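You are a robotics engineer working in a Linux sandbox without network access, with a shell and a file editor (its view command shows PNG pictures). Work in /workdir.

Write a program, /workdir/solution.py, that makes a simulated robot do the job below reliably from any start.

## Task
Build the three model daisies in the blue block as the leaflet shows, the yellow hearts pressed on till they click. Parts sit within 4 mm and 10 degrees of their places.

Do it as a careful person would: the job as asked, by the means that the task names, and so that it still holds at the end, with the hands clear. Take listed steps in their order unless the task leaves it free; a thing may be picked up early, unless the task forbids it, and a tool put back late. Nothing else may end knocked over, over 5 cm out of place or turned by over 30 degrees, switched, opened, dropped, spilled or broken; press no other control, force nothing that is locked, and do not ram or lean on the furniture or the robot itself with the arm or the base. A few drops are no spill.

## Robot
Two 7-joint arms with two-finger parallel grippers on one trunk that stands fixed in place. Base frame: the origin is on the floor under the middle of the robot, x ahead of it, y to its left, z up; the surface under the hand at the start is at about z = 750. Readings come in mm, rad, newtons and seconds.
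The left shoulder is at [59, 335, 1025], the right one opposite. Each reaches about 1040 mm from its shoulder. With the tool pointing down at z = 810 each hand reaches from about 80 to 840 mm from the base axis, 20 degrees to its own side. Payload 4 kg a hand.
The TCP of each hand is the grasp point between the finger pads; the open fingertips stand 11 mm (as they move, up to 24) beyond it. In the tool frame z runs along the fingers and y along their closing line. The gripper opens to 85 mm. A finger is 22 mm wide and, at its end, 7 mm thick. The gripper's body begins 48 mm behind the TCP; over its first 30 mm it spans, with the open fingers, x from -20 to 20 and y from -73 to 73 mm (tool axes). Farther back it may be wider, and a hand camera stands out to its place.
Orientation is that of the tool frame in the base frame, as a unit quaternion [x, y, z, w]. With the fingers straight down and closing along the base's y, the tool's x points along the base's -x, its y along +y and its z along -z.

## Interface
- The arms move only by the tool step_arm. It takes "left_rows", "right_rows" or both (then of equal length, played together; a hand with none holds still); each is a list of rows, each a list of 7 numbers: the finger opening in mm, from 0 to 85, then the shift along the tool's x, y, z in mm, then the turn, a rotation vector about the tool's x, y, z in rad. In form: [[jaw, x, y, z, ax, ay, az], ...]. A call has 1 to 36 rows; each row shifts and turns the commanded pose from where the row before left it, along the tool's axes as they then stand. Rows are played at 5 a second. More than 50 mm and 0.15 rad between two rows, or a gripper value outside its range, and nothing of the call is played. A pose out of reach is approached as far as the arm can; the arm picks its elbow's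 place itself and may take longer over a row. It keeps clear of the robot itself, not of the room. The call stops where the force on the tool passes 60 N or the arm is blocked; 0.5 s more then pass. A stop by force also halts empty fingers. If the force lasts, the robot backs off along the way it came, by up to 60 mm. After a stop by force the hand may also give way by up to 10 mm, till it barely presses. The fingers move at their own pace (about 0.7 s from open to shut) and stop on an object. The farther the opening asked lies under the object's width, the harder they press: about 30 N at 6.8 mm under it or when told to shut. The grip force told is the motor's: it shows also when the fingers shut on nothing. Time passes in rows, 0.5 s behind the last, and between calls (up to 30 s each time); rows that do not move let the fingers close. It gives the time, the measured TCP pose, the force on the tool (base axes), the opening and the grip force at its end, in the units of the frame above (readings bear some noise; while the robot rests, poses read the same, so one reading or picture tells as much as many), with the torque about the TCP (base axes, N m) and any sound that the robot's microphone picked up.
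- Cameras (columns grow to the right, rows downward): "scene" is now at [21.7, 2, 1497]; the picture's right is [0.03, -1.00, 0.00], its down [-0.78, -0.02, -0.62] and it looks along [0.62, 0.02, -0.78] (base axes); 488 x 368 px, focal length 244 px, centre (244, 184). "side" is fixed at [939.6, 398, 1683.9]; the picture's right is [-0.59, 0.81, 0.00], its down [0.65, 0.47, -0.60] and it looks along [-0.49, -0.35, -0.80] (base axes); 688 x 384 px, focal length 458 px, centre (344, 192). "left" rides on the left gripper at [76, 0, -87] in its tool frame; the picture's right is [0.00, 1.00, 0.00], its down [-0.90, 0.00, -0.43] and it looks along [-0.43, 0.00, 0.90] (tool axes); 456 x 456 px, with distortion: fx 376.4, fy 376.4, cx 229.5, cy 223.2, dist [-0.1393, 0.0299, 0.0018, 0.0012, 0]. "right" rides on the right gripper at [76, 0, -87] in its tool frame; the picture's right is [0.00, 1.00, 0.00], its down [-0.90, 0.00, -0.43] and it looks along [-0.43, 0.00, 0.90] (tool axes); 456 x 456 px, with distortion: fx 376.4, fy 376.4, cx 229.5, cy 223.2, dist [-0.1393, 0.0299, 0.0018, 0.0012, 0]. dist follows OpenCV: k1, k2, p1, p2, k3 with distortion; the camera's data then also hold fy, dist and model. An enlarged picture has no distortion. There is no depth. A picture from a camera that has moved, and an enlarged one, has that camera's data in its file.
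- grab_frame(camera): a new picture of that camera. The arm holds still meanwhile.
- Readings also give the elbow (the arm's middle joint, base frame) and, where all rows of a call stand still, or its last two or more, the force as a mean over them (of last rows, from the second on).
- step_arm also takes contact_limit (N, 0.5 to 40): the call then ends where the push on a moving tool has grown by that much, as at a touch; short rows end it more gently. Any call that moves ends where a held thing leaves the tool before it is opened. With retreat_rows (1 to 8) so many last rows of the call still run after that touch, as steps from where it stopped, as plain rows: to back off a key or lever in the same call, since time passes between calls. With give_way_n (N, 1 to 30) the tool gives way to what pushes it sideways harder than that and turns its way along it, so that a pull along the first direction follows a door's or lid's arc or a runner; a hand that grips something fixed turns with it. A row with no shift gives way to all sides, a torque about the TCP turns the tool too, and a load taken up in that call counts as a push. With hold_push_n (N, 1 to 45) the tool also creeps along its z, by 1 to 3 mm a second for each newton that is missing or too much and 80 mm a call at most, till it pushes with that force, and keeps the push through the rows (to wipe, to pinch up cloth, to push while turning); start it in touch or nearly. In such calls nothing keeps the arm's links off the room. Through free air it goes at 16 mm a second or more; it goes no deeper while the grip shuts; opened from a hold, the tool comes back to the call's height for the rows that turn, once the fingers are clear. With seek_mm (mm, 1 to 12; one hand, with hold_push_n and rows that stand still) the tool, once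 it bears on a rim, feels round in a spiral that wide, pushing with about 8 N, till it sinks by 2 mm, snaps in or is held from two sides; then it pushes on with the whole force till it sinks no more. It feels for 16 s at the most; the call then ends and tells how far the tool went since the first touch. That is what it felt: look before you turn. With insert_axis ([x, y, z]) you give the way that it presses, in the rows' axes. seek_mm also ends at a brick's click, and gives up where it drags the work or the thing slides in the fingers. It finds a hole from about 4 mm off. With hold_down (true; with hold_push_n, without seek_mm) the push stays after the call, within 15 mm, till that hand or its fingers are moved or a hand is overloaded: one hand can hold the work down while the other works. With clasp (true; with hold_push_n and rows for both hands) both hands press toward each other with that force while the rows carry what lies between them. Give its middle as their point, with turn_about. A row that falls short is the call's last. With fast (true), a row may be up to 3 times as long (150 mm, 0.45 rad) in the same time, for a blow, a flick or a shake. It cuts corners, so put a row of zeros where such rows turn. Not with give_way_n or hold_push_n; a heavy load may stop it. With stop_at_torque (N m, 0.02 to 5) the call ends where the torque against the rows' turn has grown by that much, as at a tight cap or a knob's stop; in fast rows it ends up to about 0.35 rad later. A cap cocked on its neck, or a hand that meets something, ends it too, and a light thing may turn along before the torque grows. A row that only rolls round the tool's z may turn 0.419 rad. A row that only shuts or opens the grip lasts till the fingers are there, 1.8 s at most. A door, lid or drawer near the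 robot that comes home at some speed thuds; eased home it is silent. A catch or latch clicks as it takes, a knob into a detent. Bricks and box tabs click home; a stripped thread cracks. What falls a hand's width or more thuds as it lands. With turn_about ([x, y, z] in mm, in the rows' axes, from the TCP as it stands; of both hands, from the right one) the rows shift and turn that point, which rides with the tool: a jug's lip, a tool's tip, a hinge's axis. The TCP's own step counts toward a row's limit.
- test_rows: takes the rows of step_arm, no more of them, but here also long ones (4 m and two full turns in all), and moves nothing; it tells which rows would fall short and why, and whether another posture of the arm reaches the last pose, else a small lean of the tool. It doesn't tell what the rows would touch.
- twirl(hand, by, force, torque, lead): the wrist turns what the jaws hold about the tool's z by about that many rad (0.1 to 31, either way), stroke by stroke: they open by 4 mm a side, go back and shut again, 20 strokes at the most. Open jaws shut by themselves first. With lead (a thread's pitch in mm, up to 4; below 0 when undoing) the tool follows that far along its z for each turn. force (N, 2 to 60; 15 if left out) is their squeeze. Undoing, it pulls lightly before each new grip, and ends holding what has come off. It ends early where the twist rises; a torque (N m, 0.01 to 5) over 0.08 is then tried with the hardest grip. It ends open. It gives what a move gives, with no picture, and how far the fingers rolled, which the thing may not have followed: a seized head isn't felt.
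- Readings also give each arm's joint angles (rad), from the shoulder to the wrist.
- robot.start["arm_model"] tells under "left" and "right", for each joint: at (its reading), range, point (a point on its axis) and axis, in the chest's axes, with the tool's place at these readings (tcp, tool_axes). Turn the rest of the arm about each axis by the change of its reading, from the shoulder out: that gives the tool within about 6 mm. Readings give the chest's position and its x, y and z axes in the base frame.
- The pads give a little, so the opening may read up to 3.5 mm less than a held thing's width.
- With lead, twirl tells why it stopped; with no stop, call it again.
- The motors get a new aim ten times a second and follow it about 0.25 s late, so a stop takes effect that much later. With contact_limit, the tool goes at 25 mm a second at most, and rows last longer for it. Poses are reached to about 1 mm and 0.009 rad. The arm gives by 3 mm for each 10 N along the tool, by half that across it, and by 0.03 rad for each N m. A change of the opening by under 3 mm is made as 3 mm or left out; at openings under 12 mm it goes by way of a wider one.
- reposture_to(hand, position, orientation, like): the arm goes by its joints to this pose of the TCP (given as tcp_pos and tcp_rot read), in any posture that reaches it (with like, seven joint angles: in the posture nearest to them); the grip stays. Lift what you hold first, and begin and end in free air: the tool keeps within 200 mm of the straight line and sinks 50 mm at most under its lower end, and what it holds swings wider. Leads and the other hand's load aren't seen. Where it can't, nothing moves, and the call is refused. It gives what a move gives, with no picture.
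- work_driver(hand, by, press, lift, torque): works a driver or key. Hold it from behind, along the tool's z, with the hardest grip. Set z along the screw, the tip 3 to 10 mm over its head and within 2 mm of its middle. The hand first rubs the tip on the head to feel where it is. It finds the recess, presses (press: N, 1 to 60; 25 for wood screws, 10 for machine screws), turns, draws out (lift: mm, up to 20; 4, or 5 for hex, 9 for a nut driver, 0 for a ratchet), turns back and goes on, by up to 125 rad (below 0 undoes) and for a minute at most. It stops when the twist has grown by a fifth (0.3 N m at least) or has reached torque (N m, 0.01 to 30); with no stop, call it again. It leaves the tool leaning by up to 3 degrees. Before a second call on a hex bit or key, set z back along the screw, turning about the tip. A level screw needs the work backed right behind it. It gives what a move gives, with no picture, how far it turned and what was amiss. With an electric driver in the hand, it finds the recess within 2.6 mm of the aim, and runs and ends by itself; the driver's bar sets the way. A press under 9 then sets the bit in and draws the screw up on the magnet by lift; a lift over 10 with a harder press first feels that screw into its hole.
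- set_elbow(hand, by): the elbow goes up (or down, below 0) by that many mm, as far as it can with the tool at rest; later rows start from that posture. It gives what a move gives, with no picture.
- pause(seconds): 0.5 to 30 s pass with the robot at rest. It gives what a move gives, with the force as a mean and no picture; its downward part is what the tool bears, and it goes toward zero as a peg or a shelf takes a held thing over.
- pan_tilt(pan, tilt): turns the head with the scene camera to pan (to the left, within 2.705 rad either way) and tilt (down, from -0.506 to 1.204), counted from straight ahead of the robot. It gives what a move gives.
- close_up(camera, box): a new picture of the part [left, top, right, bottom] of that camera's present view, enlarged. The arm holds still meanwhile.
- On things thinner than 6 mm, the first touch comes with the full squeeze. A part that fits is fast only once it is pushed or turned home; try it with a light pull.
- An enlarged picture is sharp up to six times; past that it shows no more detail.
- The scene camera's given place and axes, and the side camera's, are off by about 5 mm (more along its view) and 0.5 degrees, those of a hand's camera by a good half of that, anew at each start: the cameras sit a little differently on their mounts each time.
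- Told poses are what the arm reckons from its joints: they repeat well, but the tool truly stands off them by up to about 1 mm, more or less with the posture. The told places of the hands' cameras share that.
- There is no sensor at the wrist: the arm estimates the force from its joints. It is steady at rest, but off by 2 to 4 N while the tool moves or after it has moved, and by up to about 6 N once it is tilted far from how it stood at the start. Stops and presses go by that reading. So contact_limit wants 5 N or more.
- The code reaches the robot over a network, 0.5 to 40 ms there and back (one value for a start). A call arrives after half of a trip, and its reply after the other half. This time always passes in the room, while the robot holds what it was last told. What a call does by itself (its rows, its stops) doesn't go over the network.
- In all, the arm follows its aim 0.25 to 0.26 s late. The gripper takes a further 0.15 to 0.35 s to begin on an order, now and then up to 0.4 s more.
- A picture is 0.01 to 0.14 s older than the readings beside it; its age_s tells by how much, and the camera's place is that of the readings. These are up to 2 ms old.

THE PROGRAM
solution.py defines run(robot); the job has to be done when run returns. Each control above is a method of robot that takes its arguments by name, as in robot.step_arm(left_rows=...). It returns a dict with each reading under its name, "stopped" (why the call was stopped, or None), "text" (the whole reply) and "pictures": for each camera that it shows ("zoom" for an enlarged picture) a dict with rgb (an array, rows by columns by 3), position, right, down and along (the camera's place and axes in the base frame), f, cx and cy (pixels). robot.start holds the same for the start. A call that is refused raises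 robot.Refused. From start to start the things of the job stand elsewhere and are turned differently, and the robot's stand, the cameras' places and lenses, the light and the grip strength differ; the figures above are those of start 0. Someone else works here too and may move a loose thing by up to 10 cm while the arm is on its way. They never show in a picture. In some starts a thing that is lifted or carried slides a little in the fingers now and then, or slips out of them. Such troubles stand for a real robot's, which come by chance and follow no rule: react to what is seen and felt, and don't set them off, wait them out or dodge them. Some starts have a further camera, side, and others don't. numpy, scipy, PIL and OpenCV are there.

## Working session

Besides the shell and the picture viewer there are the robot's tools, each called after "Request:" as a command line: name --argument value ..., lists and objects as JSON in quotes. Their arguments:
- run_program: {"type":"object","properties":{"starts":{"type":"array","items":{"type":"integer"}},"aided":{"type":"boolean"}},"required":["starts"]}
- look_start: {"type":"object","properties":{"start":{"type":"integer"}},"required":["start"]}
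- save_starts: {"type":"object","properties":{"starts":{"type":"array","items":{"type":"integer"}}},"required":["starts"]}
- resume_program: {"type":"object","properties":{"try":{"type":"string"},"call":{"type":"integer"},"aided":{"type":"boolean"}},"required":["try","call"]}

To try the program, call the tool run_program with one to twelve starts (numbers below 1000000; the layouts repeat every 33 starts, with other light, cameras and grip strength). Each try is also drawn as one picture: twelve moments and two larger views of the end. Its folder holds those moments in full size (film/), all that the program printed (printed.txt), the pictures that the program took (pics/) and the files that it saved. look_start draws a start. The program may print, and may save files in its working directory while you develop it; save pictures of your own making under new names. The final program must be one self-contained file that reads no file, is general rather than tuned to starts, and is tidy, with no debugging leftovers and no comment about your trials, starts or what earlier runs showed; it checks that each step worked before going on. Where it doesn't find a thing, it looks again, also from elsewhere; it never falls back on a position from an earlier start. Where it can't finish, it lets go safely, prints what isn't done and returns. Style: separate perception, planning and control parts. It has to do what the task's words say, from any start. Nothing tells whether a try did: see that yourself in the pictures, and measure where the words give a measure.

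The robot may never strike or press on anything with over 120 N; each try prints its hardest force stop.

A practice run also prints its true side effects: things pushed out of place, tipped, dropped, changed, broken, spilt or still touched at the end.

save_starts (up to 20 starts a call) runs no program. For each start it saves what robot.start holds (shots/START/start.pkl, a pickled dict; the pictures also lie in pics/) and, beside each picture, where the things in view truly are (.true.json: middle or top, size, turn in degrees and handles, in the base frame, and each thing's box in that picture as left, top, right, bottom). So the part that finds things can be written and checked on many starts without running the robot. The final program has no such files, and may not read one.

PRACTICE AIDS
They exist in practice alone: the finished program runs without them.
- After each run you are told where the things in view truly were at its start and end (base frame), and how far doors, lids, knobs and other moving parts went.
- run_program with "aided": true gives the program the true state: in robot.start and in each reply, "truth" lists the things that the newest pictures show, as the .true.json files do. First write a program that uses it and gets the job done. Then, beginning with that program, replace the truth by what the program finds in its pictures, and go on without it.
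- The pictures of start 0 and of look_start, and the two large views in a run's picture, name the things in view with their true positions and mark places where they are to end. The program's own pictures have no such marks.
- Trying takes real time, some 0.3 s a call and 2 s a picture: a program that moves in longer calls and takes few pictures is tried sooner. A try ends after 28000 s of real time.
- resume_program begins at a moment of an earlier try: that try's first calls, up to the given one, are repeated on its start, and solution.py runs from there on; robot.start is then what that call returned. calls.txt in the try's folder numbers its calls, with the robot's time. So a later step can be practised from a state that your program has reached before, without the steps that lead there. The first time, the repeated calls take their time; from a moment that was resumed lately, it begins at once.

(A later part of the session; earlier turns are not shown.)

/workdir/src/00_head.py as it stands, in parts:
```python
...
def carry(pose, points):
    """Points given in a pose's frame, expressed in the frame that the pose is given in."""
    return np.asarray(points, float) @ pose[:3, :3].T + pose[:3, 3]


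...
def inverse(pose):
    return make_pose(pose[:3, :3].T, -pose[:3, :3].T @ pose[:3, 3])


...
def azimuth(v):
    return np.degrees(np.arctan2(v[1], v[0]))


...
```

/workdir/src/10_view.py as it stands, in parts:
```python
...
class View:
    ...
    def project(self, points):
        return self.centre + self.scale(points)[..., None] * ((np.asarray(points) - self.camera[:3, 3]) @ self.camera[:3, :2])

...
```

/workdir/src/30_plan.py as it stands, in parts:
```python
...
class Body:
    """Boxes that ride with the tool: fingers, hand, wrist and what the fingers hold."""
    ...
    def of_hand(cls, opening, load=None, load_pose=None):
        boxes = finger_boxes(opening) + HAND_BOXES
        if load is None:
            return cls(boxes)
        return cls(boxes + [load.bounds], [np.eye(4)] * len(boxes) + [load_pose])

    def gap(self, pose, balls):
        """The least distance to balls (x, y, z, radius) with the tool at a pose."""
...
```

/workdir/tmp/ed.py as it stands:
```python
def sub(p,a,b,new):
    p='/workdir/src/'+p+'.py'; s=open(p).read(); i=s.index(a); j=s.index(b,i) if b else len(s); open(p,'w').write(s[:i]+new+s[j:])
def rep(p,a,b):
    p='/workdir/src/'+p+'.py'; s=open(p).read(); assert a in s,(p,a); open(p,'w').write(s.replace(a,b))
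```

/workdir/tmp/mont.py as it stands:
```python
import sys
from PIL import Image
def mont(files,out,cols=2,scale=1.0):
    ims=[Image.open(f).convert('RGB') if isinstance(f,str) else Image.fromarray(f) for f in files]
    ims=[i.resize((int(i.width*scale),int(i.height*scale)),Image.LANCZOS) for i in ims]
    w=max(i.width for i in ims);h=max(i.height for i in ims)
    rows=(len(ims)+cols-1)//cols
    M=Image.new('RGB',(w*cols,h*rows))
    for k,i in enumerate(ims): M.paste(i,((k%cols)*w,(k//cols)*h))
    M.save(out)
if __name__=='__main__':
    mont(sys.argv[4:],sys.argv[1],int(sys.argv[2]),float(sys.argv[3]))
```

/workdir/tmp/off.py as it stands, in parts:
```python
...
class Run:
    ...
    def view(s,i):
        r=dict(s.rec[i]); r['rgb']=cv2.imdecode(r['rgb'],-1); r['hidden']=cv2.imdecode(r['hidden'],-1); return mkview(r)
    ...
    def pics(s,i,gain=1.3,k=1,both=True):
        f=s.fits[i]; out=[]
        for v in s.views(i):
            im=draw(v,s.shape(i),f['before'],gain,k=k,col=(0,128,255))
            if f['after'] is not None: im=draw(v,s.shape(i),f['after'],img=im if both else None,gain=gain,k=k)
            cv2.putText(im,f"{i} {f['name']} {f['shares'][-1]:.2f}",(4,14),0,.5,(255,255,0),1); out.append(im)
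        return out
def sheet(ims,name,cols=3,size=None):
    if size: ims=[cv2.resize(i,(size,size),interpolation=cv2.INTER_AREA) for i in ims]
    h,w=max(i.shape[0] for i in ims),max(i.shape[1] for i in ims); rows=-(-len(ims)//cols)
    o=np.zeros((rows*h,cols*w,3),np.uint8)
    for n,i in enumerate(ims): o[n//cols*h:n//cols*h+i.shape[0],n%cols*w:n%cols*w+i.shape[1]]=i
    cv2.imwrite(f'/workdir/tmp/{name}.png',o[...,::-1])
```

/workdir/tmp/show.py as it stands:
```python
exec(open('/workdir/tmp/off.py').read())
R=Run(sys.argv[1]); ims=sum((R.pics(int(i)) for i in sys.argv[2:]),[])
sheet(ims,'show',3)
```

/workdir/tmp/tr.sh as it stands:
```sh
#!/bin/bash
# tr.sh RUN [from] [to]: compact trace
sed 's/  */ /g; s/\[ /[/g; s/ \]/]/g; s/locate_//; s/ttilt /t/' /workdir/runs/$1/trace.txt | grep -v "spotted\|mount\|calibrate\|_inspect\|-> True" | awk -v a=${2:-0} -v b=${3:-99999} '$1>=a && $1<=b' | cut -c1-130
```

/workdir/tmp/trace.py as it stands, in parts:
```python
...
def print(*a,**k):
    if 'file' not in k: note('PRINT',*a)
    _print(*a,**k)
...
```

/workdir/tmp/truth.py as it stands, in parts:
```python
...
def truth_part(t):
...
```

Request:
run_program --starts '[0,16]' --aided true

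```text
start 0: the program ran to its end; ended at 1628 s after 992 calls; force stops 0; side effects: none; picture: runs/013_start0/film.png
truly, at the start (base frame, mm): stoneware flower block middle [595.0, 20.0, 779.0], turned -90.0 degrees; short daisy stem middle [404.0, -13.0, 778.0], turned 0.0 degrees; daisy leaf pair middle [357.0, 306.0, 769.0], turned 123.0 degrees; daisy calyx middle [580.0, 167.0, 768.0], turned 132.0 degrees; daisy petal ring middle [394.0, -139.0, 768.0], turned 37.0 degrees; tall daisy stem middle [494.0, 22.0, 778.0], turned 0.0 degrees; daisy leaf pair middle [579.0, 361.0, 769.0], turned 94.0 degrees; daisy calyx middle [433.0, 204.0, 768.0], turned -144.0 degrees; daisy petal ring middle [517.0, -178.0, 768.0], turned -140.0 degrees; medium daisy stem middle [449.0, 4.0, 778.0], turned 0.0 degrees; daisy leaf pair middle [450.0, 389.0, 762.0], turned -33.0 degrees; daisy calyx middle [386.0, 216.0, 768.0], turned 109.0 degrees; daisy petal ring middle [695.0, -351.0, 763.0], turned 79.0 degrees; daisy heart middle [391.0, -222.0, 770.0], turned 10.0 degrees; daisy heart middle [415.0, -310.0, 770.0], turned -95.0 degrees; daisy heart middle [526.0, -301.0, 770.0], turned -57.0 degrees
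truly, at the end (base frame, mm): stoneware flower block middle [595.0, 20.0, 779.0], turned -90.0 degrees; short daisy stem middle [595.0, 100.0, 839.0], turned 48.0 degrees; daisy leaf pair middle [594.0, -60.0, 870.0], turned 93.0 degrees; daisy calyx middle [595.0, 100.0, 889.0], turned 144.0 degrees; daisy petal ring middle [595.0, -60.0, 935.0], turned 160.0 degrees; tall daisy stem middle [592.0, 22.0, 874.0], turned 29.0 degrees; daisy leaf pair middle [595.0, 100.0, 835.0], turned -90.0 degrees; daisy calyx middle [595.0, -59.0, 924.0], turned 145.0 degrees; daisy petal ring middle [595.0, 100.0, 900.0], turned -135.0 degrees; medium daisy stem middle [595.0, -60.0, 856.0], turned 64.0 degrees; daisy leaf pair middle [591.0, 22.0, 905.0], turned 89.0 degrees; daisy calyx middle [589.0, 23.0, 959.0], turned -168.0 degrees; daisy petal ring middle [589.0, 23.0, 970.0], turned 162.0 degrees; daisy heart middle [595.0, 100.0, 906.0], turned 72.0 degrees; daisy heart middle [589.0, 23.0, 976.0], turned -4.0 degrees; daisy heart middle [595.0, -60.0, 941.0], turned -87.0 degrees
Trying again: the left hand can't bring the leaf pair there
Trying again: the left hand can't bring the leaf pair there
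Trying again: the left hand can't bring the leaf pair there
Trying again: the calyx doesn't go on
Not done: the daisy with the short stem, from the heart on.
Not done: the daisy with the medium stem, from the heart on.
Not done: the daisy with the tall stem, from the heart on.

start 16: the program ran to its end; ended at 2024 s after 1238 calls; force stops 0; side effects: none; picture: runs/013_start16/film.png
truly, at the start (base frame, mm): stoneware flower block middle [545.0, -80.0, 779.0], turned -90.0 degrees; short daisy stem middle [354.0, -113.0, 778.0], turned 0.0 degrees; daisy leaf pair middle [314.0, 233.0, 769.0], turned 50.0 degrees; daisy calyx middle [448.0, 265.0, 768.0], turned 164.0 degrees; daisy petal ring middle [362.0, -291.0, 768.0], turned -113.0 degrees; tall daisy stem middle [444.0, -78.0, 778.0], turned 0.0 degrees; daisy leaf pair middle [316.0, 41.0, 769.0], turned -59.0 degrees; daisy calyx middle [360.0, 307.0, 755.0], turned 132.0 degrees; daisy petal ring middle [460.0, -265.0, 768.0], turned -90.0 degrees; medium daisy stem middle [399.0, -96.0, 778.0], turned 0.0 degrees; daisy leaf pair middle [571.0, 258.0, 769.0], turned 152.0 degrees; daisy calyx middle [514.0, 154.0, 768.0], turned -177.0 degrees; daisy petal ring middle [595.0, -381.0, 768.0], turned 34.0 degrees; daisy heart middle [384.0, -403.0, 770.0], turned -54.0 degrees; daisy heart middle [355.0, -215.0, 770.0], turned 116.0 degrees; daisy heart middle [498.0, -364.0, 770.0], turned 149.0 degrees
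truly, at the end (base frame, mm): stoneware flower block middle [535.0, -87.0, 779.0], turned -86.0 degrees; short daisy stem middle [529.0, -7.0, 839.0], turned -52.0 degrees; daisy leaf pair middle [532.0, -88.0, 905.0], turned 94.0 degrees; daisy calyx middle [531.0, -89.0, 959.0], turned 104.0 degrees; daisy petal ring middle [531.0, -89.0, 970.0], turned -36.0 degrees; tall daisy stem middle [533.0, -88.0, 874.0], turned 16.0 degrees; daisy leaf pair middle [530.0, -7.0, 835.0], turned 104.0 degrees; daisy calyx middle [360.0, 307.0, 755.0], turned 132.0 degrees; daisy petal ring middle [547.0, -168.0, 935.0], turned -69.0 degrees; medium daisy stem middle [543.0, -167.0, 856.0], turned 116.0 degrees; daisy leaf pair middle [544.0, -167.0, 870.0], turned 116.0 degrees; daisy calyx middle [547.0, -168.0, 924.0], turned -48.0 degrees; daisy petal ring middle [595.0, -381.0, 768.0], turned 34.0 degrees; daisy heart middle [384.0, -403.0, 770.0], turned -54.0 degrees; daisy heart middle [547.0, -168.0, 941.0], turned 58.0 degrees; daisy heart middle [531.0, -89.0, 976.0], turned 177.0 degrees
Trying again: the block isn't where it was
Trying again: the left hand stopped in row 4 (left hand): the held thing left the tool; the commanded pose is now the measured one
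Trying again: the left hand stopped in row 6 (left hand): the held thing left the tool; the commanded pose is now the measured one
Trying again: the calyx doesn't go on
Trying again: the calyx doesn't go on
Trying again: the calyx doesn't go on
Trying again: the calyx doesn't go on
Trying again: the left hand can't bring the calyx there
Not done: the daisy with the short stem, from the calyx on.
Not done: the daisy with the medium stem, from the heart on.
Not done: the daisy with the tall stem, from the heart on.
```

```bash
cd /workdir
grep -n " add \|PRINT\|TEXT" runs/013_start0/trace.txt | sed 's/  */ /g' | cut -c1-110 | cut -d: -f2- | head -40; t=$(grep "add short heart" runs/013_start0/trace.txt | awk '{print $1}'); tmp/tr.sh 013_start0 $t 9999 | head -36
```

```text
 35.1 add short short stem #26
 99.7 add medium medium stem #56
 145.7 add tall tall stem #82
 202.3 add short leaf pair #109
 221.2 PRINT Trying again: the left hand can't bring the leaf pair there
 260.2 PRINT Trying again: the left hand can't bring the leaf pair there
 303.9 PRINT Trying again: the left hand can't bring the leaf pair there
 372.5 add medium leaf pair #216
 430.6 add tall leaf pair #247
 492.4 add short calyx #277
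 549.1 add medium calyx #312
 603.3 add tall calyx #350
 699.7 PRINT Trying again: the calyx doesn't go on
 811.6 add short petal ring #507
 859.5 add medium petal ring #534
 914.6 add tall petal ring #564
 977.1 add short heart #601
1037.7 TEXT ['heard: snap']
1188.7 add medium heart #730
1223.8 TEXT ['heard: snap']
1397.5 add tall heart #858
1462.8 TEXT ['heard: snap']
1627.5 PRINT Not done: the daisy with the short stem, from the heart on.
1627.5 PRINT Not done: the daisy with the medium stem, from the heart on.
1627.5 PRINT Not done: the daisy with the tall stem, from the heart on.
 977.1 fitted s 0.85 d [1.4 2.5 -0.9] turn 1.2 tilt 1.7 | err [0. 0.6 -0.4] t0 [114]
 977.1 add short heart #601
 983.8 part s 0.87 0.87 d [2.2 3.4 0.] turn 122.6 tilt 0.0 | err [-0.6 -0.5 0.] t0 [115]
 983.8 pick heart@[390.4 -222.5 770.] left cost 2.1 tilt 33 
 994.4 relocate s 0.99 d [0.6 0.5 0.] turn 0.0 tilt 0.0 | err [-0. 0.1 0.] t0 [116]
1000.2 width 22.0
1001.9 load s 0.97 d [-0. -0.1 -0.] turn 0.0 tilt 0.3 | err [-0. 0.4 -0.6] t0 [117]
1001.9 fit left short 
1006.2 load s 0.98 d [-0. 0. -0.] turn 0.1 tilt 0.2 | err [0.1 -0.2 -0.6] t0 [118]
1006.2 stem s 0.67 d [0.1 -0.6 -0.] turn 0.5 tilt 0.4 [119]
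1013.0 feel TOUCH off [0.5 -0.9 10.] F [0.2 -1.3 2.8]
1016.0 confirm short 
1022.0 fitted s 0.97 d [0.1 -0.3 -1.2] turn 1.1 tilt 0.8 | err [0.3 -0.2 -1.7] t0 [120]
1022.0 press short 
1036.3 feel free off [1. -0.5 8.5] F [0.1 1.1 11.]
1037.7 TEXT ['heard: snap']
1037.7 feel free off [2. -1.3 12.3] F [-0.6 0.6 15.4]
1039.0 feel free off [2.4 -1.2 18.] F [-2.1 1. 23.2]
1039.7 feel free off [2.4 -1.1 18.] F [-2. 1. 23.3]
1041.4 confirm short 
1044.6 fitted s 0.95 d [-0.6 0.6 -1.8] turn 0.5 tilt 0.5 | err [-0.3 0.4 -1.3] t0 [121]
1044.6 press short 
1054.1 feel free off [1. -0.1 7.9] F [-1. 1.8 11.1]
1055.5 feel free off [1.6 -0.8 12.3] F [0.1 1.3 15.1]
1056.8 feel free off [2.4 -1.1 17.8] F [0.4 1.4 23.1]
1057.5 feel free off [2.4 -1.1 17.8] F [0.3 1.5 22.9]
1059.2 confirm short 
1062.4 fitted s 0.95 d [-0.2 0. -2.2] turn 0.3 tilt 0.8 | err [0.5 0.4 -1.7] t0 [122]
1062.4 press short 
1071.8 feel free off [1.1 0. 8.] F [0. 0.5 8.8]
1073.1 feel free off [2.5 -1.1 12.4] F [-0.2 1. 15.7]
1074.5 feel free off [2.9 -1.7 17.8] F [-0.2 1.2 21.3]
1075.2 feel free off [2.9 -1.7 17.8] F [-0.5 1.2 21.3]
1076.9 confirm short 
1080.0 fitted s 0.93 d [0.1 -0.5 -1.3] turn 1.3 tilt 2.0 | err [-0.4 -0.1 -0.8] t0 [123]
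1080.0 press short 
```

```bash
cd /workdir && tmp/tr.sh 013_start0 195 225; echo ...; tmp/tr.sh 013_start0 603 812 | grep -v "load s" | head -42
```

```text
 202.3 fitted s 0.81 d [3.2 -0.3 -1.7] turn 0.8 tilt 0.8 | err [0.1 1. -1.7] t1 [18]
 202.3 add short leaf pair #109
 207.9 part s 0.96 0.96 d [-1.6 -7. 0.] turn 1.5 tilt 0.0 | err [-0.7 1.3 0.] t0 [19]
 207.9 pick leaf pair@[578.3 362.3 769.] left cost 1.7 tilt 33 
 213.4 relocate s 1.09 d [0.5 -0.5 0.] turn 0.1 tilt 0.0 | err [-0.2 0.8 0.] t0 [20]
 219.5 width 13.9
 221.2 load s 0.93 d [0. 0.4 2.2] turn 0.3 tilt 0.2 | err [0. 1. 1.5] t0 [21]
 221.2 fit left short 
 221.2 PRINT Trying again: the left hand can't bring the leaf pair there
 221.2 recover 
 221.2 set_down left 
 224.1 load s 0.96 d [-0. 0. 0.] turn 0.1 tilt 0.2 | err [-0.1 0.2 1.7] t0 [22]
...
 603.3 fitted s 0.84 d [2.6 1.7 -1.3] turn 1.3 tilt 1.2 | err [-0.4 0.1 -1.3] t0 [64]
 603.3 add tall calyx #350
 617.5 part s 1.13 1.13 d [1.8 -5.3 0.] turn 124.1 tilt 0.0 | err [-0.9 -0.6 -0.5] t0 [65]
 617.5 pick calyx@[385.1 215.4 767.5] right cost 1.3 tilt 33 
 633.1 relocate s 1.14 d [0.8 0.8 0.] turn 0.0 tilt 0.0 | err [-0.2 0.2 -0.5] t0 [66]
 639.2 width 17.1
 641.0 fit right tall 
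 647.4 stem s 0.45 d [1.5 -1.2 -0.] turn 0.9 tilt 1.0 | err [-0.3 -0.9 -0.] t0 [69]
 653.5 feel TOUCH off [1. 0.1 35.8] F [1.2 0.6 0.1]
 653.5 -> False
 656.4 stem s 0.42 d [1.1 0.2 -0.] turn 0.4 tilt 1.3 | err [0.1 -0.9 -0.] t0 [71]
 662.5 feel TOUCH off [1.7 0.6 36.] F [1.1 -0.5 0.3]
 662.5 -> False
 665.8 stem s 0.43 d [0.3 0.6 -0.] turn 0.4 tilt 1.4 | err [0.1 -1.1 -0.] t0 [73]
 671.9 feel TOUCH off [1.9 0.6 36.5] F [1.7 0.7 1.8]
 671.9 -> False
 674.8 stem s 0.41 d [-0.3 -0. 0.] turn 0.2 tilt 1.2 | err [0.2 -0.9 -0.] t0 [75]
 680.8 feel TOUCH off [1.2 -0.6 36.8] F [1.4 1.1 1.8]
 680.8 -> False
 683.7 stem s 0.42 d [0.1 -0.3 -0.] turn 0.3 tilt 1.5 | err [-0.3 -1.5 -0.] t0 [77]
 689.7 feel TOUCH off [1.9 0.7 36.9] F [0.5 0.1 0.8]
 689.7 -> False
 692.6 stem s 0.41 d [-0.2 0.5 0.] turn 0.4 tilt 1.1 | err [0.2 -0.9 -0.] t0 [79]
 698.4 feel TOUCH off [0.8 0.5 37.1] F [2.2 0.6 0.2]
 698.4 -> False
 699.7 PRINT Trying again: the calyx doesn't go on
 699.7 recover 
 699.7 set_down right 
 710.5 survey 
 732.4 part s 1.01 1.00 d [1.6 -3. 0.] turn 38.7 tilt 0.0 | err [0.1 -0.5 -0.5] t0 [81]
 732.4 pick calyx@[426.1 90.5 767.5] right cost 1.2 tilt 33 
 747.5 relocate s 1.14 d [0.1 0.9 0.] turn 0.0 tilt 0.0 | err [0.2 0.4 -0.5] t0 [82]
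 753.5 width 17.7
 755.2 fit right tall 
 759.3 stem s 0.45 d [0.1 -0.3 -0.] turn 0.3 tilt 1.3 | err [-0. -1.5 -0.] t0 [85]
 765.6 feel TOUCH off [1.4 0.4 36.1] F [1. 1.2 0.6]
 765.6 -> False
 768.5 stem s 0.44 d [0.6 0.4 -0.] turn 0.3 tilt 1.6 | err [0.1 -1.4 -0.] t0 [87]
 774.6 feel TOUCH off [2. -0. 36.2] F [0.9 3.3 0.6]
 774.6 -> False
 777.5 stem s 0.41 d [-0.5 1.4 0.1] turn 0.9 tilt 0.8 | err [1.3 -0.1 -0.] t0 [89]
 783.4 feel TOUCH off [1.2 0.1 36.2] F [0.7 1.4 -0.1]
```

```bash
cd /workdir && grep " add \|PRINT\|TEXT" runs/013_start16/trace.txt | sed 's/  */ /g' | cut -c1-70 | grep -v "Not done" | paste -sd'|' | cut -c1-1800;  tmp/tr.sh 013_start16 30 330 | grep -v "relocate\|width" | head -60
```

```text
 37.4 add short short stem #27| 88.8 add medium medium stem #56| 130.1 PRINT Trying again: the block isn't where it was| 177.9 TEXT ['heard: thud', 'stopped in row 4 (left hand): the held th| 177.9 PRINT Trying again: the left hand stopped in row 4 (left hand):| 245.3 add tall tall stem #143| 312.5 add short leaf pair #176| 364.1 add medium leaf pair #202| 382.8 TEXT ['stopped in row 6 (left hand): the held thing left the to| 382.8 PRINT Trying again: the left hand stopped in row 6 (left hand):| 448.3 add tall leaf pair #252| 504.4 add short calyx #280| 579.6 PRINT Trying again: the calyx doesn't go on| 671.2 PRINT Trying again: the calyx doesn't go on| 770.1 PRINT Trying again: the calyx doesn't go on| 864.8 PRINT Trying again: the calyx doesn't go on| 955.2 PRINT Trying again: the left hand can't bring the calyx there|1360.1 add medium calyx #822|1413.0 add tall calyx #851|1493.1 add medium petal ring #916|1538.5 add tall petal ring #943|1596.1 add medium heart #975|1634.8 TEXT ['heard: snap']|1798.2 add tall heart #1104|1836.5 TEXT ['heard: snap']
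 37.4 block s 0.38 d [-1.6 -6.9 0.] turn 0.2 tilt 0.0 | err [-0.1 1.4 0.] t0 [0]
 37.4 add short short stem #27
 45.5 part s 0.78 0.78 d [-0.8 -1.7 0.] turn 0.4 tilt 90.0 | err [-0. -0.2 -0.] t90 [1]
 45.5 pick short stem@[353.9 -100.2 778.] left cost 3.4 tilt -65 
 67.3 load s 0.95 d [-0. 0.1 2.] turn 0.4 tilt 90.4 | err [-0.3 0.5 1.7] t90 [3]
 67.3 fit left short 
 71.8 load s 0.91 d [-0. -0.2 -0.1] turn 0.0 tilt 0.2 | err [0.2 1.2 -0.9] t1 [4]
 71.8 block s 1.13 d [-0.1 0.1 0.] turn 0.5 tilt 0.0 | err [-0.2 1.6 0.] t0 [5]
 79.9 feel TOUCH off [-0.1 0.3 9.3] F [-1.4 0.4 0.9]
 83.1 confirm short 
 88.8 fitted s 0.70 d [-0.1 -2.4 -1.4] turn 0.1 tilt 0.1 | err [0. -0.8 -1.4] t0 [6]
 88.8 add medium medium stem #56
 100.1 part s 0.76 0.75 d [0. 0.6 -0.] turn 179.6 tilt 89.9 | err [0.3 0.9 -0.] t90 [7]
 100.1 pick medium stem@[399.2 -82.1 778.] left cost 6.1 tilt -65 
 120.4 load s 0.92 d [-0.1 0.1 0.6] turn 0.1 tilt 89.9 | err [-0. 0.1 1.1] t90 [9]
 120.4 fit left medium 
 130.1 load s 0.87 d [-0. -0.1 0.3] turn 0.3 tilt 0.2 | err [-1.1 -1.2 -0.2] t0 [10]
 130.1 block s 0.04 NONE [11]
 130.1 PRINT Trying again: the block isn't where it was
 130.1 recover 
 130.1 set_down left 
 140.5 load s 0.92 d [0.2 0.3 0.3] turn 0.1 tilt 89.8 | err [-0.1 0.3 2.7] t88 [12]
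 146.4 survey 
 161.3 part s 0.77 0.76 d [4.6 -0. -10.5] turn 179.5 tilt 88.5 | err [-0.4 -1.9 -0.1] t88 [13]
 161.3 pick medium stem@[409.6 133.1 767.5] left cost 5.0 tilt -45 
 176.2 load s 0.89 d [0.3 0.3 1.4] turn 0.4 tilt 88.7 | err [0.6 -0. 0.9] t89 [15]
 176.2 fit left medium 
 177.9 TEXT ['heard: thud', 'stopped in row 4 (left hand): the held thing left the tool; the commanded pose is now the measured on
 177.9 PRINT Trying again: the left hand stopped in row 4 (left hand): the held thing left the tool; the commanded pose is now the
 177.9 recover 
 177.9 survey 
 197.9 part s 0.73 0.74 d [5.1 0.8 -10.4] turn 179.5 tilt 88.4 | err [0.2 -1.4 -0.] t88 [16]
 197.9 pick medium stem@[408.9 123.5 767.6] left cost 4.9 tilt -45 
 214.2 load s 0.90 d [0.6 0.4 1.2] turn 0.8 tilt 88.5 | err [0. 0.4 1.1] t88 [18]
 214.2 fit left medium 
 224.4 load s 0.86 d [-0.3 -0.4 0.7] turn 0.5 tilt 1.0 | err [-0.9 -0.8 0.8] t0 [19]
 224.4 block s 1.01 d [-1.1 -2.6 0.] turn 0.2 tilt 0.0 | err [-1.2 -1.2 0.] t0 [20]
 232.7 feel TOUCH off [1.2 0. 10.] F [-0.4 0.1 -0.7]
 235.9 confirm medium 
 245.3 fitted s 0.87 d [0.6 0.3 -1.3] turn 0.2 tilt 0.2 | err [-0.4 -0.9 -0.8] t0 [21]
 245.3 add tall tall stem #143
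 259.6 part s 0.74 0.75 d [0.1 0.8 -0.1] turn 179.8 tilt 89.8 | err [0.4 0.8 -0.1] t90 [22]
 259.6 pick tall stem@[444.4 -64.2 777.9] left cost 3.0 tilt -55 
 279.1 load s 0.93 d [-0. 0.1 -0.] turn 0.1 tilt 89.8 | err [-0.5 0.7 0.2] t90 [24]
 279.1 fit left tall 
 289.4 load s 0.91 d [-0.3 -0. -1.1] turn 0.2 tilt 0.2 | err [-2.3 -0.3 -2.1] t2 [25]
 289.4 block s 0.72 d [-1.6 -2. 0.] turn 0.1 tilt 0.0 | err [-1.6 -0.6 0.] t0 [26]
 297.7 feel TOUCH off [0.3 0.3 7.4] F [-0.2 -1.3 -0.2]
 300.9 confirm tall 
 312.5 fitted s 0.46 d [4.7 -0.2 1.8] turn 1.7 tilt 1.7 | err [-1.3 -0.9 1.8] t2 [27]
 312.5 add short leaf pair #176
 319.0 part s 0.83 0.82 d [-1.2 -2.7 0.] turn 0.4 tilt 0.0 | err [-0.1 0.4 0.] t0 [28]
 319.0 pick leaf pair@[315.9 41.4 769.] left cost 5.6 tilt 33 
```

```bash
cd /workdir && tmp/tr.sh 013_start16 504 545 | head -16; python3 - <<'EOF'
exec(open('/workdir/tmp/off.py').read())
R=Run('013_start0'); ims=R.pics(68)+R.pics(69)+R.pics(71)
R=Run('013_start16'); k=[i for i,f in enumerate(R.fits) if f['name']=='locate_stem' and f['clock']>504][:2]
ims+=R.pics(k[0]-1)+R.pics(k[0])+R.pics(k[1])
sheet(ims,'show',3)
EOF
```

```text
 504.4 fitted s 0.69 d [-0.3 1.9 -1.5] turn 1.4 tilt 2.1 | err [-0.2 -1. -1.1] t2 [47]
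 504.4 add short calyx #280
 512.6 part s 1.12 1.12 d [-3.3 -2.6 0.] turn 168.9 tilt 0.0 | err [-0.5 -0. -0.5] t0 [48]
 512.6 pick calyx@[513.5 154. 767.5] left cost 1.4 tilt 33 
 518.0 relocate s 1.14 d [1. -0.4 0.] turn 0.0 tilt 0.0 | err [0.6 -0.5 -0.5] t0 [49]
 524.2 width 17.9
 525.9 load s 0.88 d [0.6 0.7 0.2] turn 0.2 tilt 0.1 | err [-0.1 -0.9 -0.] t0 [50]
 525.9 fit left short 
 530.8 load s 0.81 d [-0. -0.1 0.3] turn 0.1 tilt 0.2 | err [0.7 -0.5 0.2] t1 [51]
 530.8 stem s 0.41 d [2.5 2.9 -0.] turn 1.3 tilt 1.2 | err [1.8 1.4 -0.] t0 [52]
 536.5 feel TOUCH off [0.6 0.3 36.3] F [-1. -0.5 0.9]
 536.5 -> False
 539.4 load s 0.79 d [0. -0. 0.3] turn 0.1 tilt 1.3 | err [0.4 -0.3 0.7] t1 [53]
 539.4 stem s 0.41 d [0.8 0.9 -0.1] turn 0.9 tilt 2.0 | err [1.8 1.6 -0.] t0 [54]
 544.9 feel TOUCH off [1.9 -0.2 36.6] F [-0.6 -0.8 0.1]
 544.9 -> False
```

View /workdir/tmp/show.png

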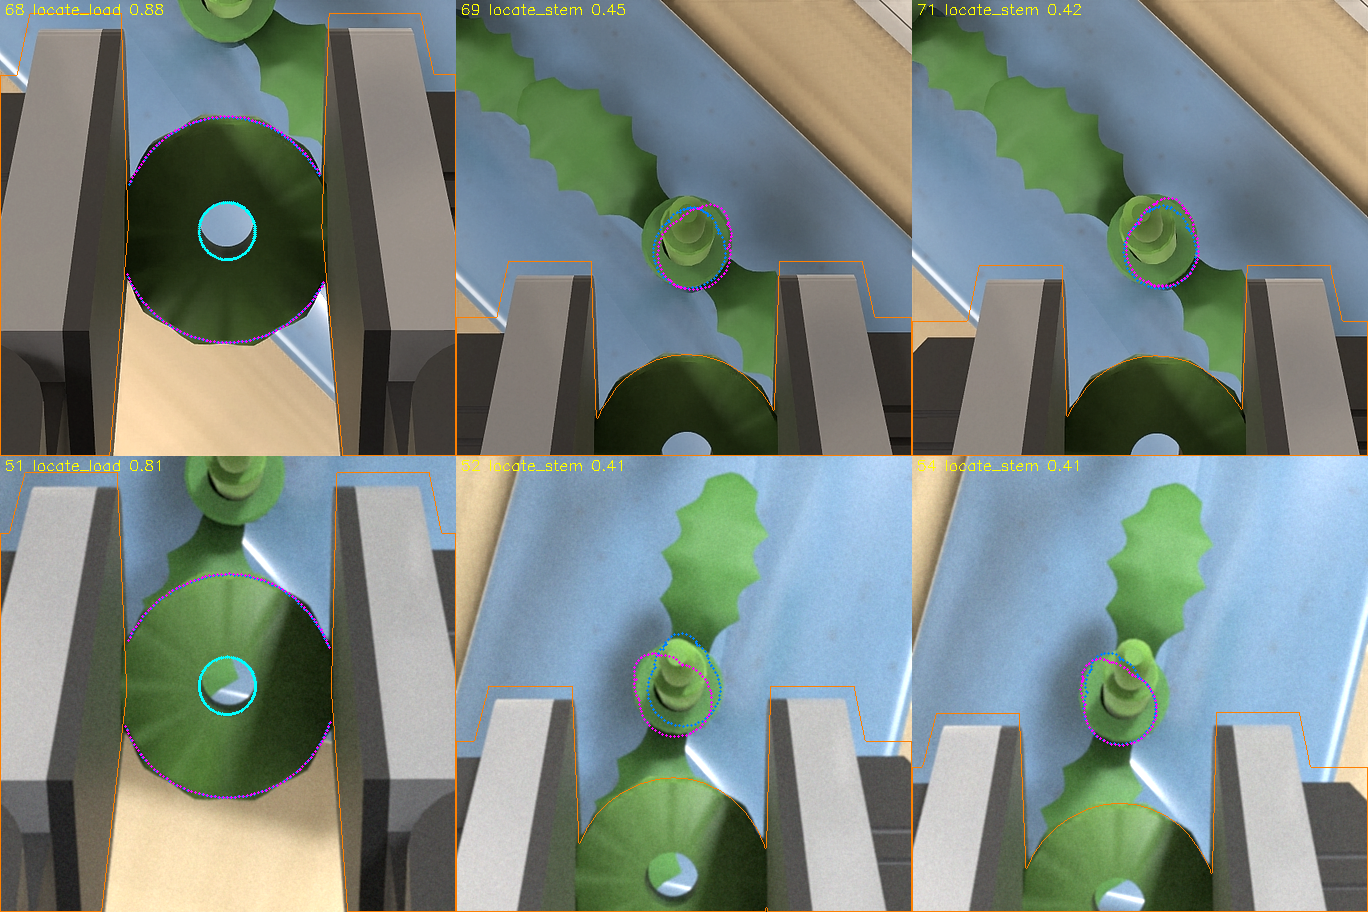

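```bash
cd /workdir && cat > tmp/hist.py <<'EOF'
exec(open('/workdir/tmp/off.py').read())
R=Run(sys.argv[1]); last={}
for r in R.rec:
    for t in r['truth'] or []:
        c=np.array(t['centre'])
        if 'block' in t['name']: key='block'; val=np.r_[c[:2],t['yaw']]
        elif 'leaf' in t['name'] and c[2]>825 and min(abs(c[2]-z) for z in (835,870,905))<2 and r['ctx'][-2:-1]!=('line_up',): key='leaf%d'%round((c[2]-835)/35); val=np.r_[0,0,t['yaw']%180]
        else: continue
        if key not in last or np.abs(val-last[key]).max()>=2: print('%.0f'%r['clock'],r['ctx'][1:2],key,val,end=' ; '); last[key]=val
print()
EOF
python3 tmp/hist.py 013_start16;python3 tmp/hist.py 013_start0; tmp/tr.sh 013_start16 955 1000 | head -12; python3 tmp/show.py 013_start16 11 27
```

```text
12 () block [545. -80. -90.] ; 358 ('confirm',) leaf0 [ 0.  0. 90.] ; 442 ('confirm',) leaf1 [ 0.  0. 90.] ; 499 ('confirm',) leaf2 [ 0.  0. 90.] ; 994 ('_inspect',) block [541. -84. -89.] ; 994 ('_inspect',) leaf0 [ 0.  0. 86.] ; 1006 ('survey',) block [537. -87. -87.] ; 1006 ('survey',) leaf2 [ 0.  0. 93.] ; 1006 ('survey',) leaf0 [ 0.  0. 89.] ; 1006 ('survey',) leaf1 [ 0.  0. 93.] ; 1047 ('_inspect',) block [535. -87. -86.] ; 1047 ('_inspect',) leaf2 [ 0.  0. 95.] ; 1047 ('_inspect',) leaf0 [  0.   0. 104.] ; 1047 ('_inspect',) leaf1 [  0.   0. 117.] ; 
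12 () block [595.  20. -90.] ; 366 ('confirm',) leaf0 [ 0.  0. 90.] ; 424 ('confirm',) leaf1 [ 0.  0. 90.] ; 486 ('confirm',) leaf2 [ 0.  0. 90.] ; 600 ('confirm',) leaf1 [ 0.  0. 94.] ; 
 955.2 load s 0.86 d [-0.1 -0. 0.2] turn 0.1 tilt 8.4 | err [0.1 -0.8 1.] t11 [125]
 955.2 stem s 0.37 d [-3.3 -0.8 0.] turn 1.9 tilt 0.5 | err [-2.4 1.4 -9.5] t0 [126]
 955.2 PRINT Trying again: the left hand can't bring the calyx there
 955.2 recover 
 955.2 set_down left 
 961.9 load s 0.90 d [-0.1 -0.1 0.] turn 0.1 tilt 0.1 | err [0.3 -0.3 1.3] t3 [127]
 967.9 survey 
 994.5 part s 0.04 0.06 NONE [128]
 994.5 survey 
```

View /workdir/tmp/show.png

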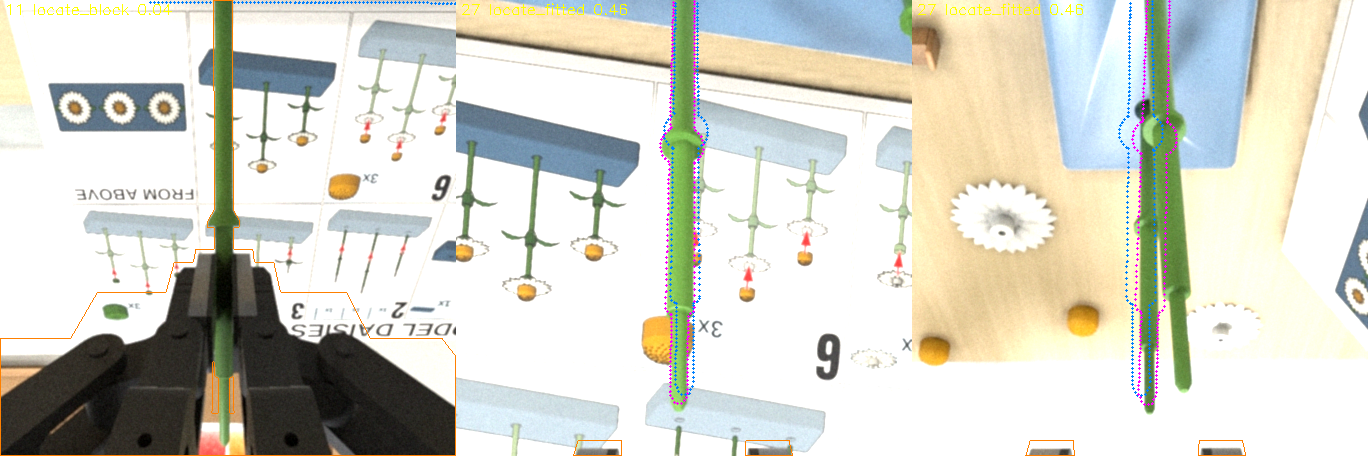

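```bash
cd /workdir && awk '$1>=955 && $1<=1100' runs/013_start16/trace.txt | sed 's/  */ /g' | cut -c1-170 | grep -v "load s" | tail -12; python3 - <<'EOF'
exec(open('/workdir/tmp/off.py').read())
R=Run('013_start16')
for l in R.log:
    if 961<l['clock']<1050: print('%.0f'%l['clock'],l['side'],l['ctx'][-1],l['rows'],l['pose'][:3,3].round(),'z',l['pose'][:3,2].round(1),'lag',(l['pose']-l['aim'])[:3,3].round(),'F',l['force'].round())
EOF
sed -n 95,237p src/30_plan.py
```

```text
1014.6 locate_block s 0.62 d [0.2 0.5 0. ] turn 0.4 tilt 0.0 | err [0.6 1.7 0. ] ttilt 0 [129]
1014.6 spotted cal(561,-26) cal(562,17) cal(357,305) cal(451,269) cal(426,4) hea(498,-361) hea(384,-399) hea(356,-213) pet(361,-288) pet(591,-377) pet(457,-261) pet(173,9
1014.6 _inspect calyx@[562.1 16.8 801.5] 
1055.5 locate_part s 0.07 0.13 NONE [130]
1055.5 survey 
1062.0 spotted cal(560,-25) cal(555,17) cal(357,305) cal(451,268) cal(426,4) cal(614,-165) hea(498,-361) hea(384,-399) hea(356,-213) pet(361,-288) pet(591,-377) pet(457,-
1062.0 _inspect calyx@[ 614.4 -165.2 767.5] 
1062.0 survey 
1065.5 spotted cal(560,-26) cal(555,17) cal(357,305) cal(451,269) cal(426,4) cal(614,-165) hea(498,-361) hea(384,-399) hea(356,-213) pet(361,-288) pet(591,-377) pet(457,-
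1065.5 _inspect calyx@[426.5 3.5 767.5] 
1077.6 locate_part s 0.89 0.88 d [-1.9 -4.1 0. ] turn 55.7 tilt 0.0 | err [ 0.6 -1.6 -0.5] ttilt 0 [131]
1077.6 pick calyx@[424.6 -0.6 767.5] left cost 1.5 tilt 33 
962 left set_down 25 [422.  -2. 815.] z [ 0.3  0.5 -0.8] lag [-1.  1. -0.] F [ 2. -1. -1.]
965 left set_down 11 [423.  -2. 790.] z [ 0.3  0.5 -0.8] lag [-0.  1.  0.] F [0. 0. 1.]
966 left set_down 3 [422.  -2. 789.] z [ 0.3  0.5 -0.8] lag [-1.  1. -1.] F [ 1. -0. -0.]
968 left set_down 6 [423.  -2. 834.] z [ 0.3  0.5 -0.8] lag [-0.  1. -0.] F [ 1. -0. -1.]
972 left survey 17 [ 349.  550. 1093.] z [-0.  0. -1.] lag [-0.  2.  1.] F [ 0. -0.  1.]
985 right _inspect 25 [622. -36. 877.] z [-0.2  0.1 -1. ] lag [-1. -0. -1.] F [-0.  3.  2.]
992 right _inspect 12 [566.  -1. 896.] z [ 0.3 -0.4 -0.9] lag [1. 3. 4.] F [5. 6. 9.]
993 right _inspect 3 [566.  -0. 896.] z [ 0.3 -0.4 -0.9] lag [1. 3. 4.] F [5. 6. 9.]
994 right _inspect 4 [565.  -3. 896.] z [ 0.3 -0.4 -0.9] lag [-0.  1.  4.] F [ 5.  8. 12.]
999 right survey 10 [ 564.   -5. 1086.] z [ 0.3 -0.4 -0.9] lag [-1. -2. -4.] F [ 1. -1. -0.]
1000 right survey 3 [ 564.   -5. 1086.] z [ 0.3 -0.4 -0.9] lag [-1. -2. -4.] F [ 1. -1. -0.]
1001 right survey 4 [ 565.   -4. 1089.] z [ 0.3 -0.4 -0.9] lag [ 0. -0. -1.] F [-1. -1.  0.]
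1006 right survey 19 [ 349. -548. 1092.] z [ 0. -0. -1.] lag [-1.  0.  0.] F [-2.  1.  3.]
1012 right survey 21 [524. -64. 999.] z [ 0.  -0.1 -1. ] lag [-1.  0. -1.] F [-1. -0.  3.]
1015 right survey 7 [456. -17. 974.] z [ 0.4 -0.3 -0.9] lag [-0.  0. -1.] F [ 0. -1.  2.]
1021 right _inspect 21 [ 349. -548. 1092.] z [ 0. -0. -1.] lag [-1.  1. -1.] F [-0.  1.  2.]
1027 left _inspect 16 [554.  68. 879.] z [ 0.  -0.2 -1. ] lag [ 1. -0.  0.] F [-1. -1. -0.]
1031 left _inspect 17 [550.  19. 897.] z [ 0.5  0.  -0.9] lag [5. 2. 4.] F [5. 3. 3.]
1032 left _inspect 3 [550.  19. 897.] z [ 0.5  0.  -0.9] lag [5. 2. 4.] F [5. 3. 3.]
1033 left _inspect 4 [547.  18. 897.] z [ 0.5 -0.  -0.9] lag [2. 2. 4.] F [ 6.  6. 10.]
1039 left _inspect 26 [ 350.  545. 1090.] z [-0.  0. -1.] lag [ 1. -4. -2.] F [ 1. -0.  0.]
1040 left _inspect 3 [ 350.  545. 1090.] z [-0.  0. -1.] lag [ 1. -4. -2.] F [ 1. -0.  0.]
1042 left _inspect 4 [ 349.  548. 1092.] z [ 0.  0. -1.] lag [-0. -1. -0.] F [ 2. -0. -1.]
1047 right _inspect 22 [522.  52. 879.] z [ 0.2 -0.2 -1. ] lag [-0.  2.  1.] F [-1.  0.  1.]
            ease.append(np.where(miss < 0.004, np.minimum(room, 1.0), -1.0))
        return np.stack(postures, 1), np.stack(ease, 1)

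    def typical(self, poses):
        """The posture and ease that the arm has at each pose when it comes from its home posture."""
        home = to_station(self.forward(HOME_JOINTS[None])[0][0])
        goals = np.array([near_twist(to_station(p), home[5]) for p in poses])
        shares = np.linspace(0, 1, 15)[1:, None]
        postures, ease = self.follow(HOME_JOINTS, to_poses(home + shares * (goals - home)[:, None]))
        return postures[:, -1], ease[:, -1]


def finger_boxes(opening):
    """Both fingers as boxes (low corner, high corner) in the tool frame."""
    inner = opening / 2
    short = max(0.0, 57.5 - np.sqrt(57.5 ** 2 - (inner - 5.5) ** 2) - 1.0)
    boxes = [((-PAD_HALF, inner, PAD_BACK), (PAD_HALF, inner + 7.5, PAD_TIP - short)),
             ((-8.5, inner + 7, PAD_BACK), (8.5, inner + 15, 19 - short)),
             ((-19.5, inner, -30), (19.5, inner + 30, PAD_BACK)),
             ((-19.5, min(inner, 8), -50), (19.5, min(inner + 46, 73), -30))]
    return boxes + [((lo[0], -hi[1], lo[2]), (hi[0], -lo[1], hi[2])) for lo, hi in boxes]


HAND_BOXES = [((-20, -70, -80), (20, 70, -48)), ((-36, -45, -140), (36, 45, -98)), ((-20, -55, -100), (20, 55, -80)),
              ((-54, -16, -118), (-28, 16, -80)), ((36, -14, -122), (97, 14, -80)),
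              ((30, -47, -163), (78, 47, -136)), ((-42, -42, -350), (42, 42, -140))]
BOX_CORNERS = grid((-1, 1), (-1, 1), (-1, 1))


class Body:
    """Boxes that ride with the tool: fingers, hand, wrist and what the fingers hold."""

    def __init__(self, boxes, frames=None):
        low, high = np.array(boxes, float).transpose(1, 0, 2)
        frames = [np.eye(4)] * len(boxes) if frames is None else frames
        self.frames = np.array([f @ make_pose(None, c) for f, c in zip(frames, (low + high) / 2)])
        self.halves = (high - low) / 2
        self.corners = np.vstack([carry(f, BOX_CORNERS * h) for f, h in zip(self.frames, self.halves)])

    @classmethod
    def of_hand(cls, opening, load=None, load_pose=None):
        boxes = finger_boxes(opening) + HAND_BOXES
        if load is None:
            return cls(boxes)
        return cls(boxes + [load.bounds], [np.eye(4)] * len(boxes) + [load_pose])

    def gap(self, pose, balls):
        """The least distance to balls (x, y, z, radius) with the tool at a pose."""
        local = carry(inverse(pose), balls[:, :3])
        near = np.all((local > self.corners.min(0) - 90) & (local < self.corners.max(0) + 90), axis=1)
        if not near.any():
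            return 40.0
        inside = (local[None, near] - self.frames[:, None, :3, 3]) @ self.frames[:, :3, :3]
        beyond = np.abs(inside) - self.halves[:, None]
        distance = np.linalg.norm(np.maximum(beyond, 0), axis=2) + np.minimum(beyond.max(2), 0)
        return min(40.0, (distance - balls[near, 3]).min())

    def lowest(self, pose):
        return (self.corners @ pose[2, :3]).min() + pose[2, 3]


def arm_balls(kinematics, joints):
    """An arm with its hand, as an obstacle for the other arm."""
    poses, points, _ = kinematics.forward(np.array([joints]))
    shoulder, elbow, wrist = points[0][[1, 3, 5]]
    hand = [rod(*carry(poses[0], [a, b]), r) for a, b, r in (
        ((0, 0, 15), (0, 0, -20), 32), ((0, -40, -55), (0, 40, -55), 36), ((0, 0, -100), (0, 0, -310), 55),
        ((70, -25, -150), (70, 25, -150), 30), ((76, 0, -100), (40, 0, -110), 28))]
    return np.vstack([rod(shoulder, elbow, 55), rod(elbow, wrist, 52)] + hand)


def forearm_gap(kinematics, postures, obstacles):
    """The least distance of the forearm to the obstacles and the board, over some postures."""
    points = kinematics.forward(postures)[1]
    elbow, wrist = points[:, 3], points[:, 5]
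    tall = obstacles[obstacles[:, 2] + obstacles[:, 3] > BOARD_Z + 60]
    link = (wrist - elbow)[:, None]
    offset = tall[None, :, :3] - elbow[:, None]
    share = np.clip((offset * link).sum(2) / (link ** 2).sum(2), 0, 1)
    gaps = np.linalg.norm(offset - share[..., None] * link, axis=2) - tall[:, 3]
    return min(gaps.min(), np.minimum(elbow, wrist)[:, 2].min() - BOARD_Z - 50) - 52


def detours(start, goal):
    """Batches of routes between two stations, the plain ones first."""
    yield [[start, goal]]
    arches = []
    for height in max(start[2], goal[2]) + np.array([0, 35, 70, 120, 170, 230]):
        over_start, over_goal = np.r_[start[:2], height, start[3:]], np.r_[goal[:2], height, goal[3:]]
        arches += [[start, over_start, goal], [start, over_goal, goal], [start, over_start, over_goal, goal]]
    yield arches
    random = np.random.default_rng(0)
    for reach in (0.6, 1.0, 1.4):
        batch = []
        for _ in range(70):
            shares = np.sort(random.uniform(-0.15, 1.15, random.integers(1, 4)).clip(0, 1))
            vias = start + shares[:, None] * (goal - start)
            vias[:, :5] += reach * random.normal(size=(len(shares), 5)) * [60, 60, 30, 0.25, 0.25]
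            vias[:, 2] += reach * random.uniform(0, 130)
            batch.append([start, *vias, goal])
        yield batch


def find_route(kinematics, joints, start, goal, body, obstacles):
    """Corners of a free route from one tool pose to another that the arm can follow, or None."""
    floor = min(BOARD_Z + 35, body.lowest(start) - 1, body.lowest(goal) - 1)
    start_gap, goal_gap = body.gap(start, obstacles), body.gap(goal, obstacles)
    first = to_station(start)
    last = near_twist(to_station(goal), first[5])
    ends = [last, last - np.r_[np.zeros(5), np.copysign(2 * np.pi, last[5] - first[5])]]
    present_ease = kinematics.follow(joints, start[None, None])[1][0, 0]
    present_gap = forearm_gap(kinematics, joints[None], obstacles)

    def is_free(route):
        for pose in to_poses(along_route(route, share=0.4)):
            wanted = min(18.0, start_gap - 1 + 0.15 * np.linalg.norm(pose[:3, 3] - start[:3, 3]),
                         goal_gap - 1 + 0.15 * np.linalg.norm(pose[:3, 3] - goal[:3, 3]))
            if body.lowest(pose) < floor or body.gap(pose, obstacles) < wanted:
                return False
        return True

    for batches in zip(*(detours(first, end) for end in ends)):
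        routes = sorted((np.array(r) for batch in batches for r in batch), key=lambda r: leg_rows(r).sum())
        routes = [r for r in routes if abs(r[-1, 5] - first[5]) < 6.0]
        count = int(np.clip(leg_rows(routes[-1]).sum() / 1.5, 4, 45))
        postures, ease = kinematics.follow(joints, to_poses(np.array([evenly(r, count) for r in routes])))
        usable = (ease.min(1) > min(0.0, present_ease - 0.05)) & (ease[:, -1] > 0)
        for index in np.flatnonzero(usable):
            if forearm_gap(kinematics, postures[index], obstacles) > min(10, present_gap - 2) and is_free(routes[index]):
                return routes[index]
    return None


def looking_pose(target, yaw, slant, distance, pitch=11.0):
    """The tool pose whose camera sees the target from a distance, looking toward yaw at a slant from straight down.

    The target is seen pitch degrees over the picture's middle, clear of the fingers.
    """
    rotation = hand_rotation(yaw, 25.5 - slant - pitch)
    sight = np.sin(np.radians(slant)) * heading(yaw) - np.cos(np.radians(slant)) * UP
    return make_pose(rotation, target - distance * sight - rotation @ CAMERA_MOUNT[:3, 3])
```

```bash
cd /workdir && python3 - <<'EOF'
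exec(open('/workdir/tmp/off.py').read())
R=Run('013_start16')
r=[r for r in R.rec if 980<r['clock']<990][0]
print(r['width'],[(t['name'][:12],t['centre'],t['tilt']) for t in r['truth'] if t['centre'][2]>790])
f=[f for f in R.fits if f['name']=='locate_stem' and f['clock']<960]
for x in f[-3:]: print(x['clock'],x['after'][:3,3],x['after'][:3,2],azimuth(x['after'][:3,0]))
print([round(azimuth(x['after'][:3,0])) for x in f if x['after'] is not None])
for l in R.log:
    if round(l['clock']) in (992,1031):
        B=Body.of_hand(r['width']); print(l['clock'],[round(B.gap(l['aim'],truth_part(t).balls),1) for t in r['truth'] if t['centre'][2]>790], carry(inverse(l['aim']),(543,0,909)))
ims=R.pics(128)
hv=[i for i,r in enumerate(R.rec) if r.get('head') and 970<r['clock']<980]
v=min((R.view(i) for i in hv),key=lambda v:np.linalg.norm(v.project(np.array([545,0,835.]))-v.centre*0-(244,184)))
sheet(ims+[v.rgb],'show',3)
EOF
```

```text
28.9 [('short daisy ', [545.0, 0.0, 839.0], 0), ('daisy leaf p', [550.0, -79.0, 905.0], 2), ('tall daisy s', [548.0, -79.0, 874.0], 2), ('daisy leaf p', [545.0, 1.0, 835.0], 0), ('medium daisy', [545.0, -160.0, 856.0], 0), ('daisy leaf p', [545.0, -160.0, 870.0], 0)]
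941.5 [544.42   2.64 768.5 ] [-0.01 -0.03  0.98] -74.92336064004036
952.9 [542.45   1.35 768.5 ] [ 0.03 -0.    0.95] -74.99430432503259
955.2 [543.03   1.7  768.5 ] [-0.01 -0.    0.87] -75.20452500508713
[-75, 15, 0, -75, -75, -75, -75, -75, -75, -75, -75, -75, -75, -75, -75, -75, -75, -75, -75, -75, -75, -75, -75, -75, -75, -75, -75, -75, -75, -75, -75, -75, -75]
992.1 [np.float64(-3.1), np.float64(16.5), 40.0, np.float64(25.4), 40.0, 40.0] [  3.58 -17.24 -21.21]
1031.0 [np.float64(-5.9), np.float64(16.2), np.float64(24.4), np.float64(23.5), 40.0, 40.0] [ -6.86 -16.82 -15.06]
```

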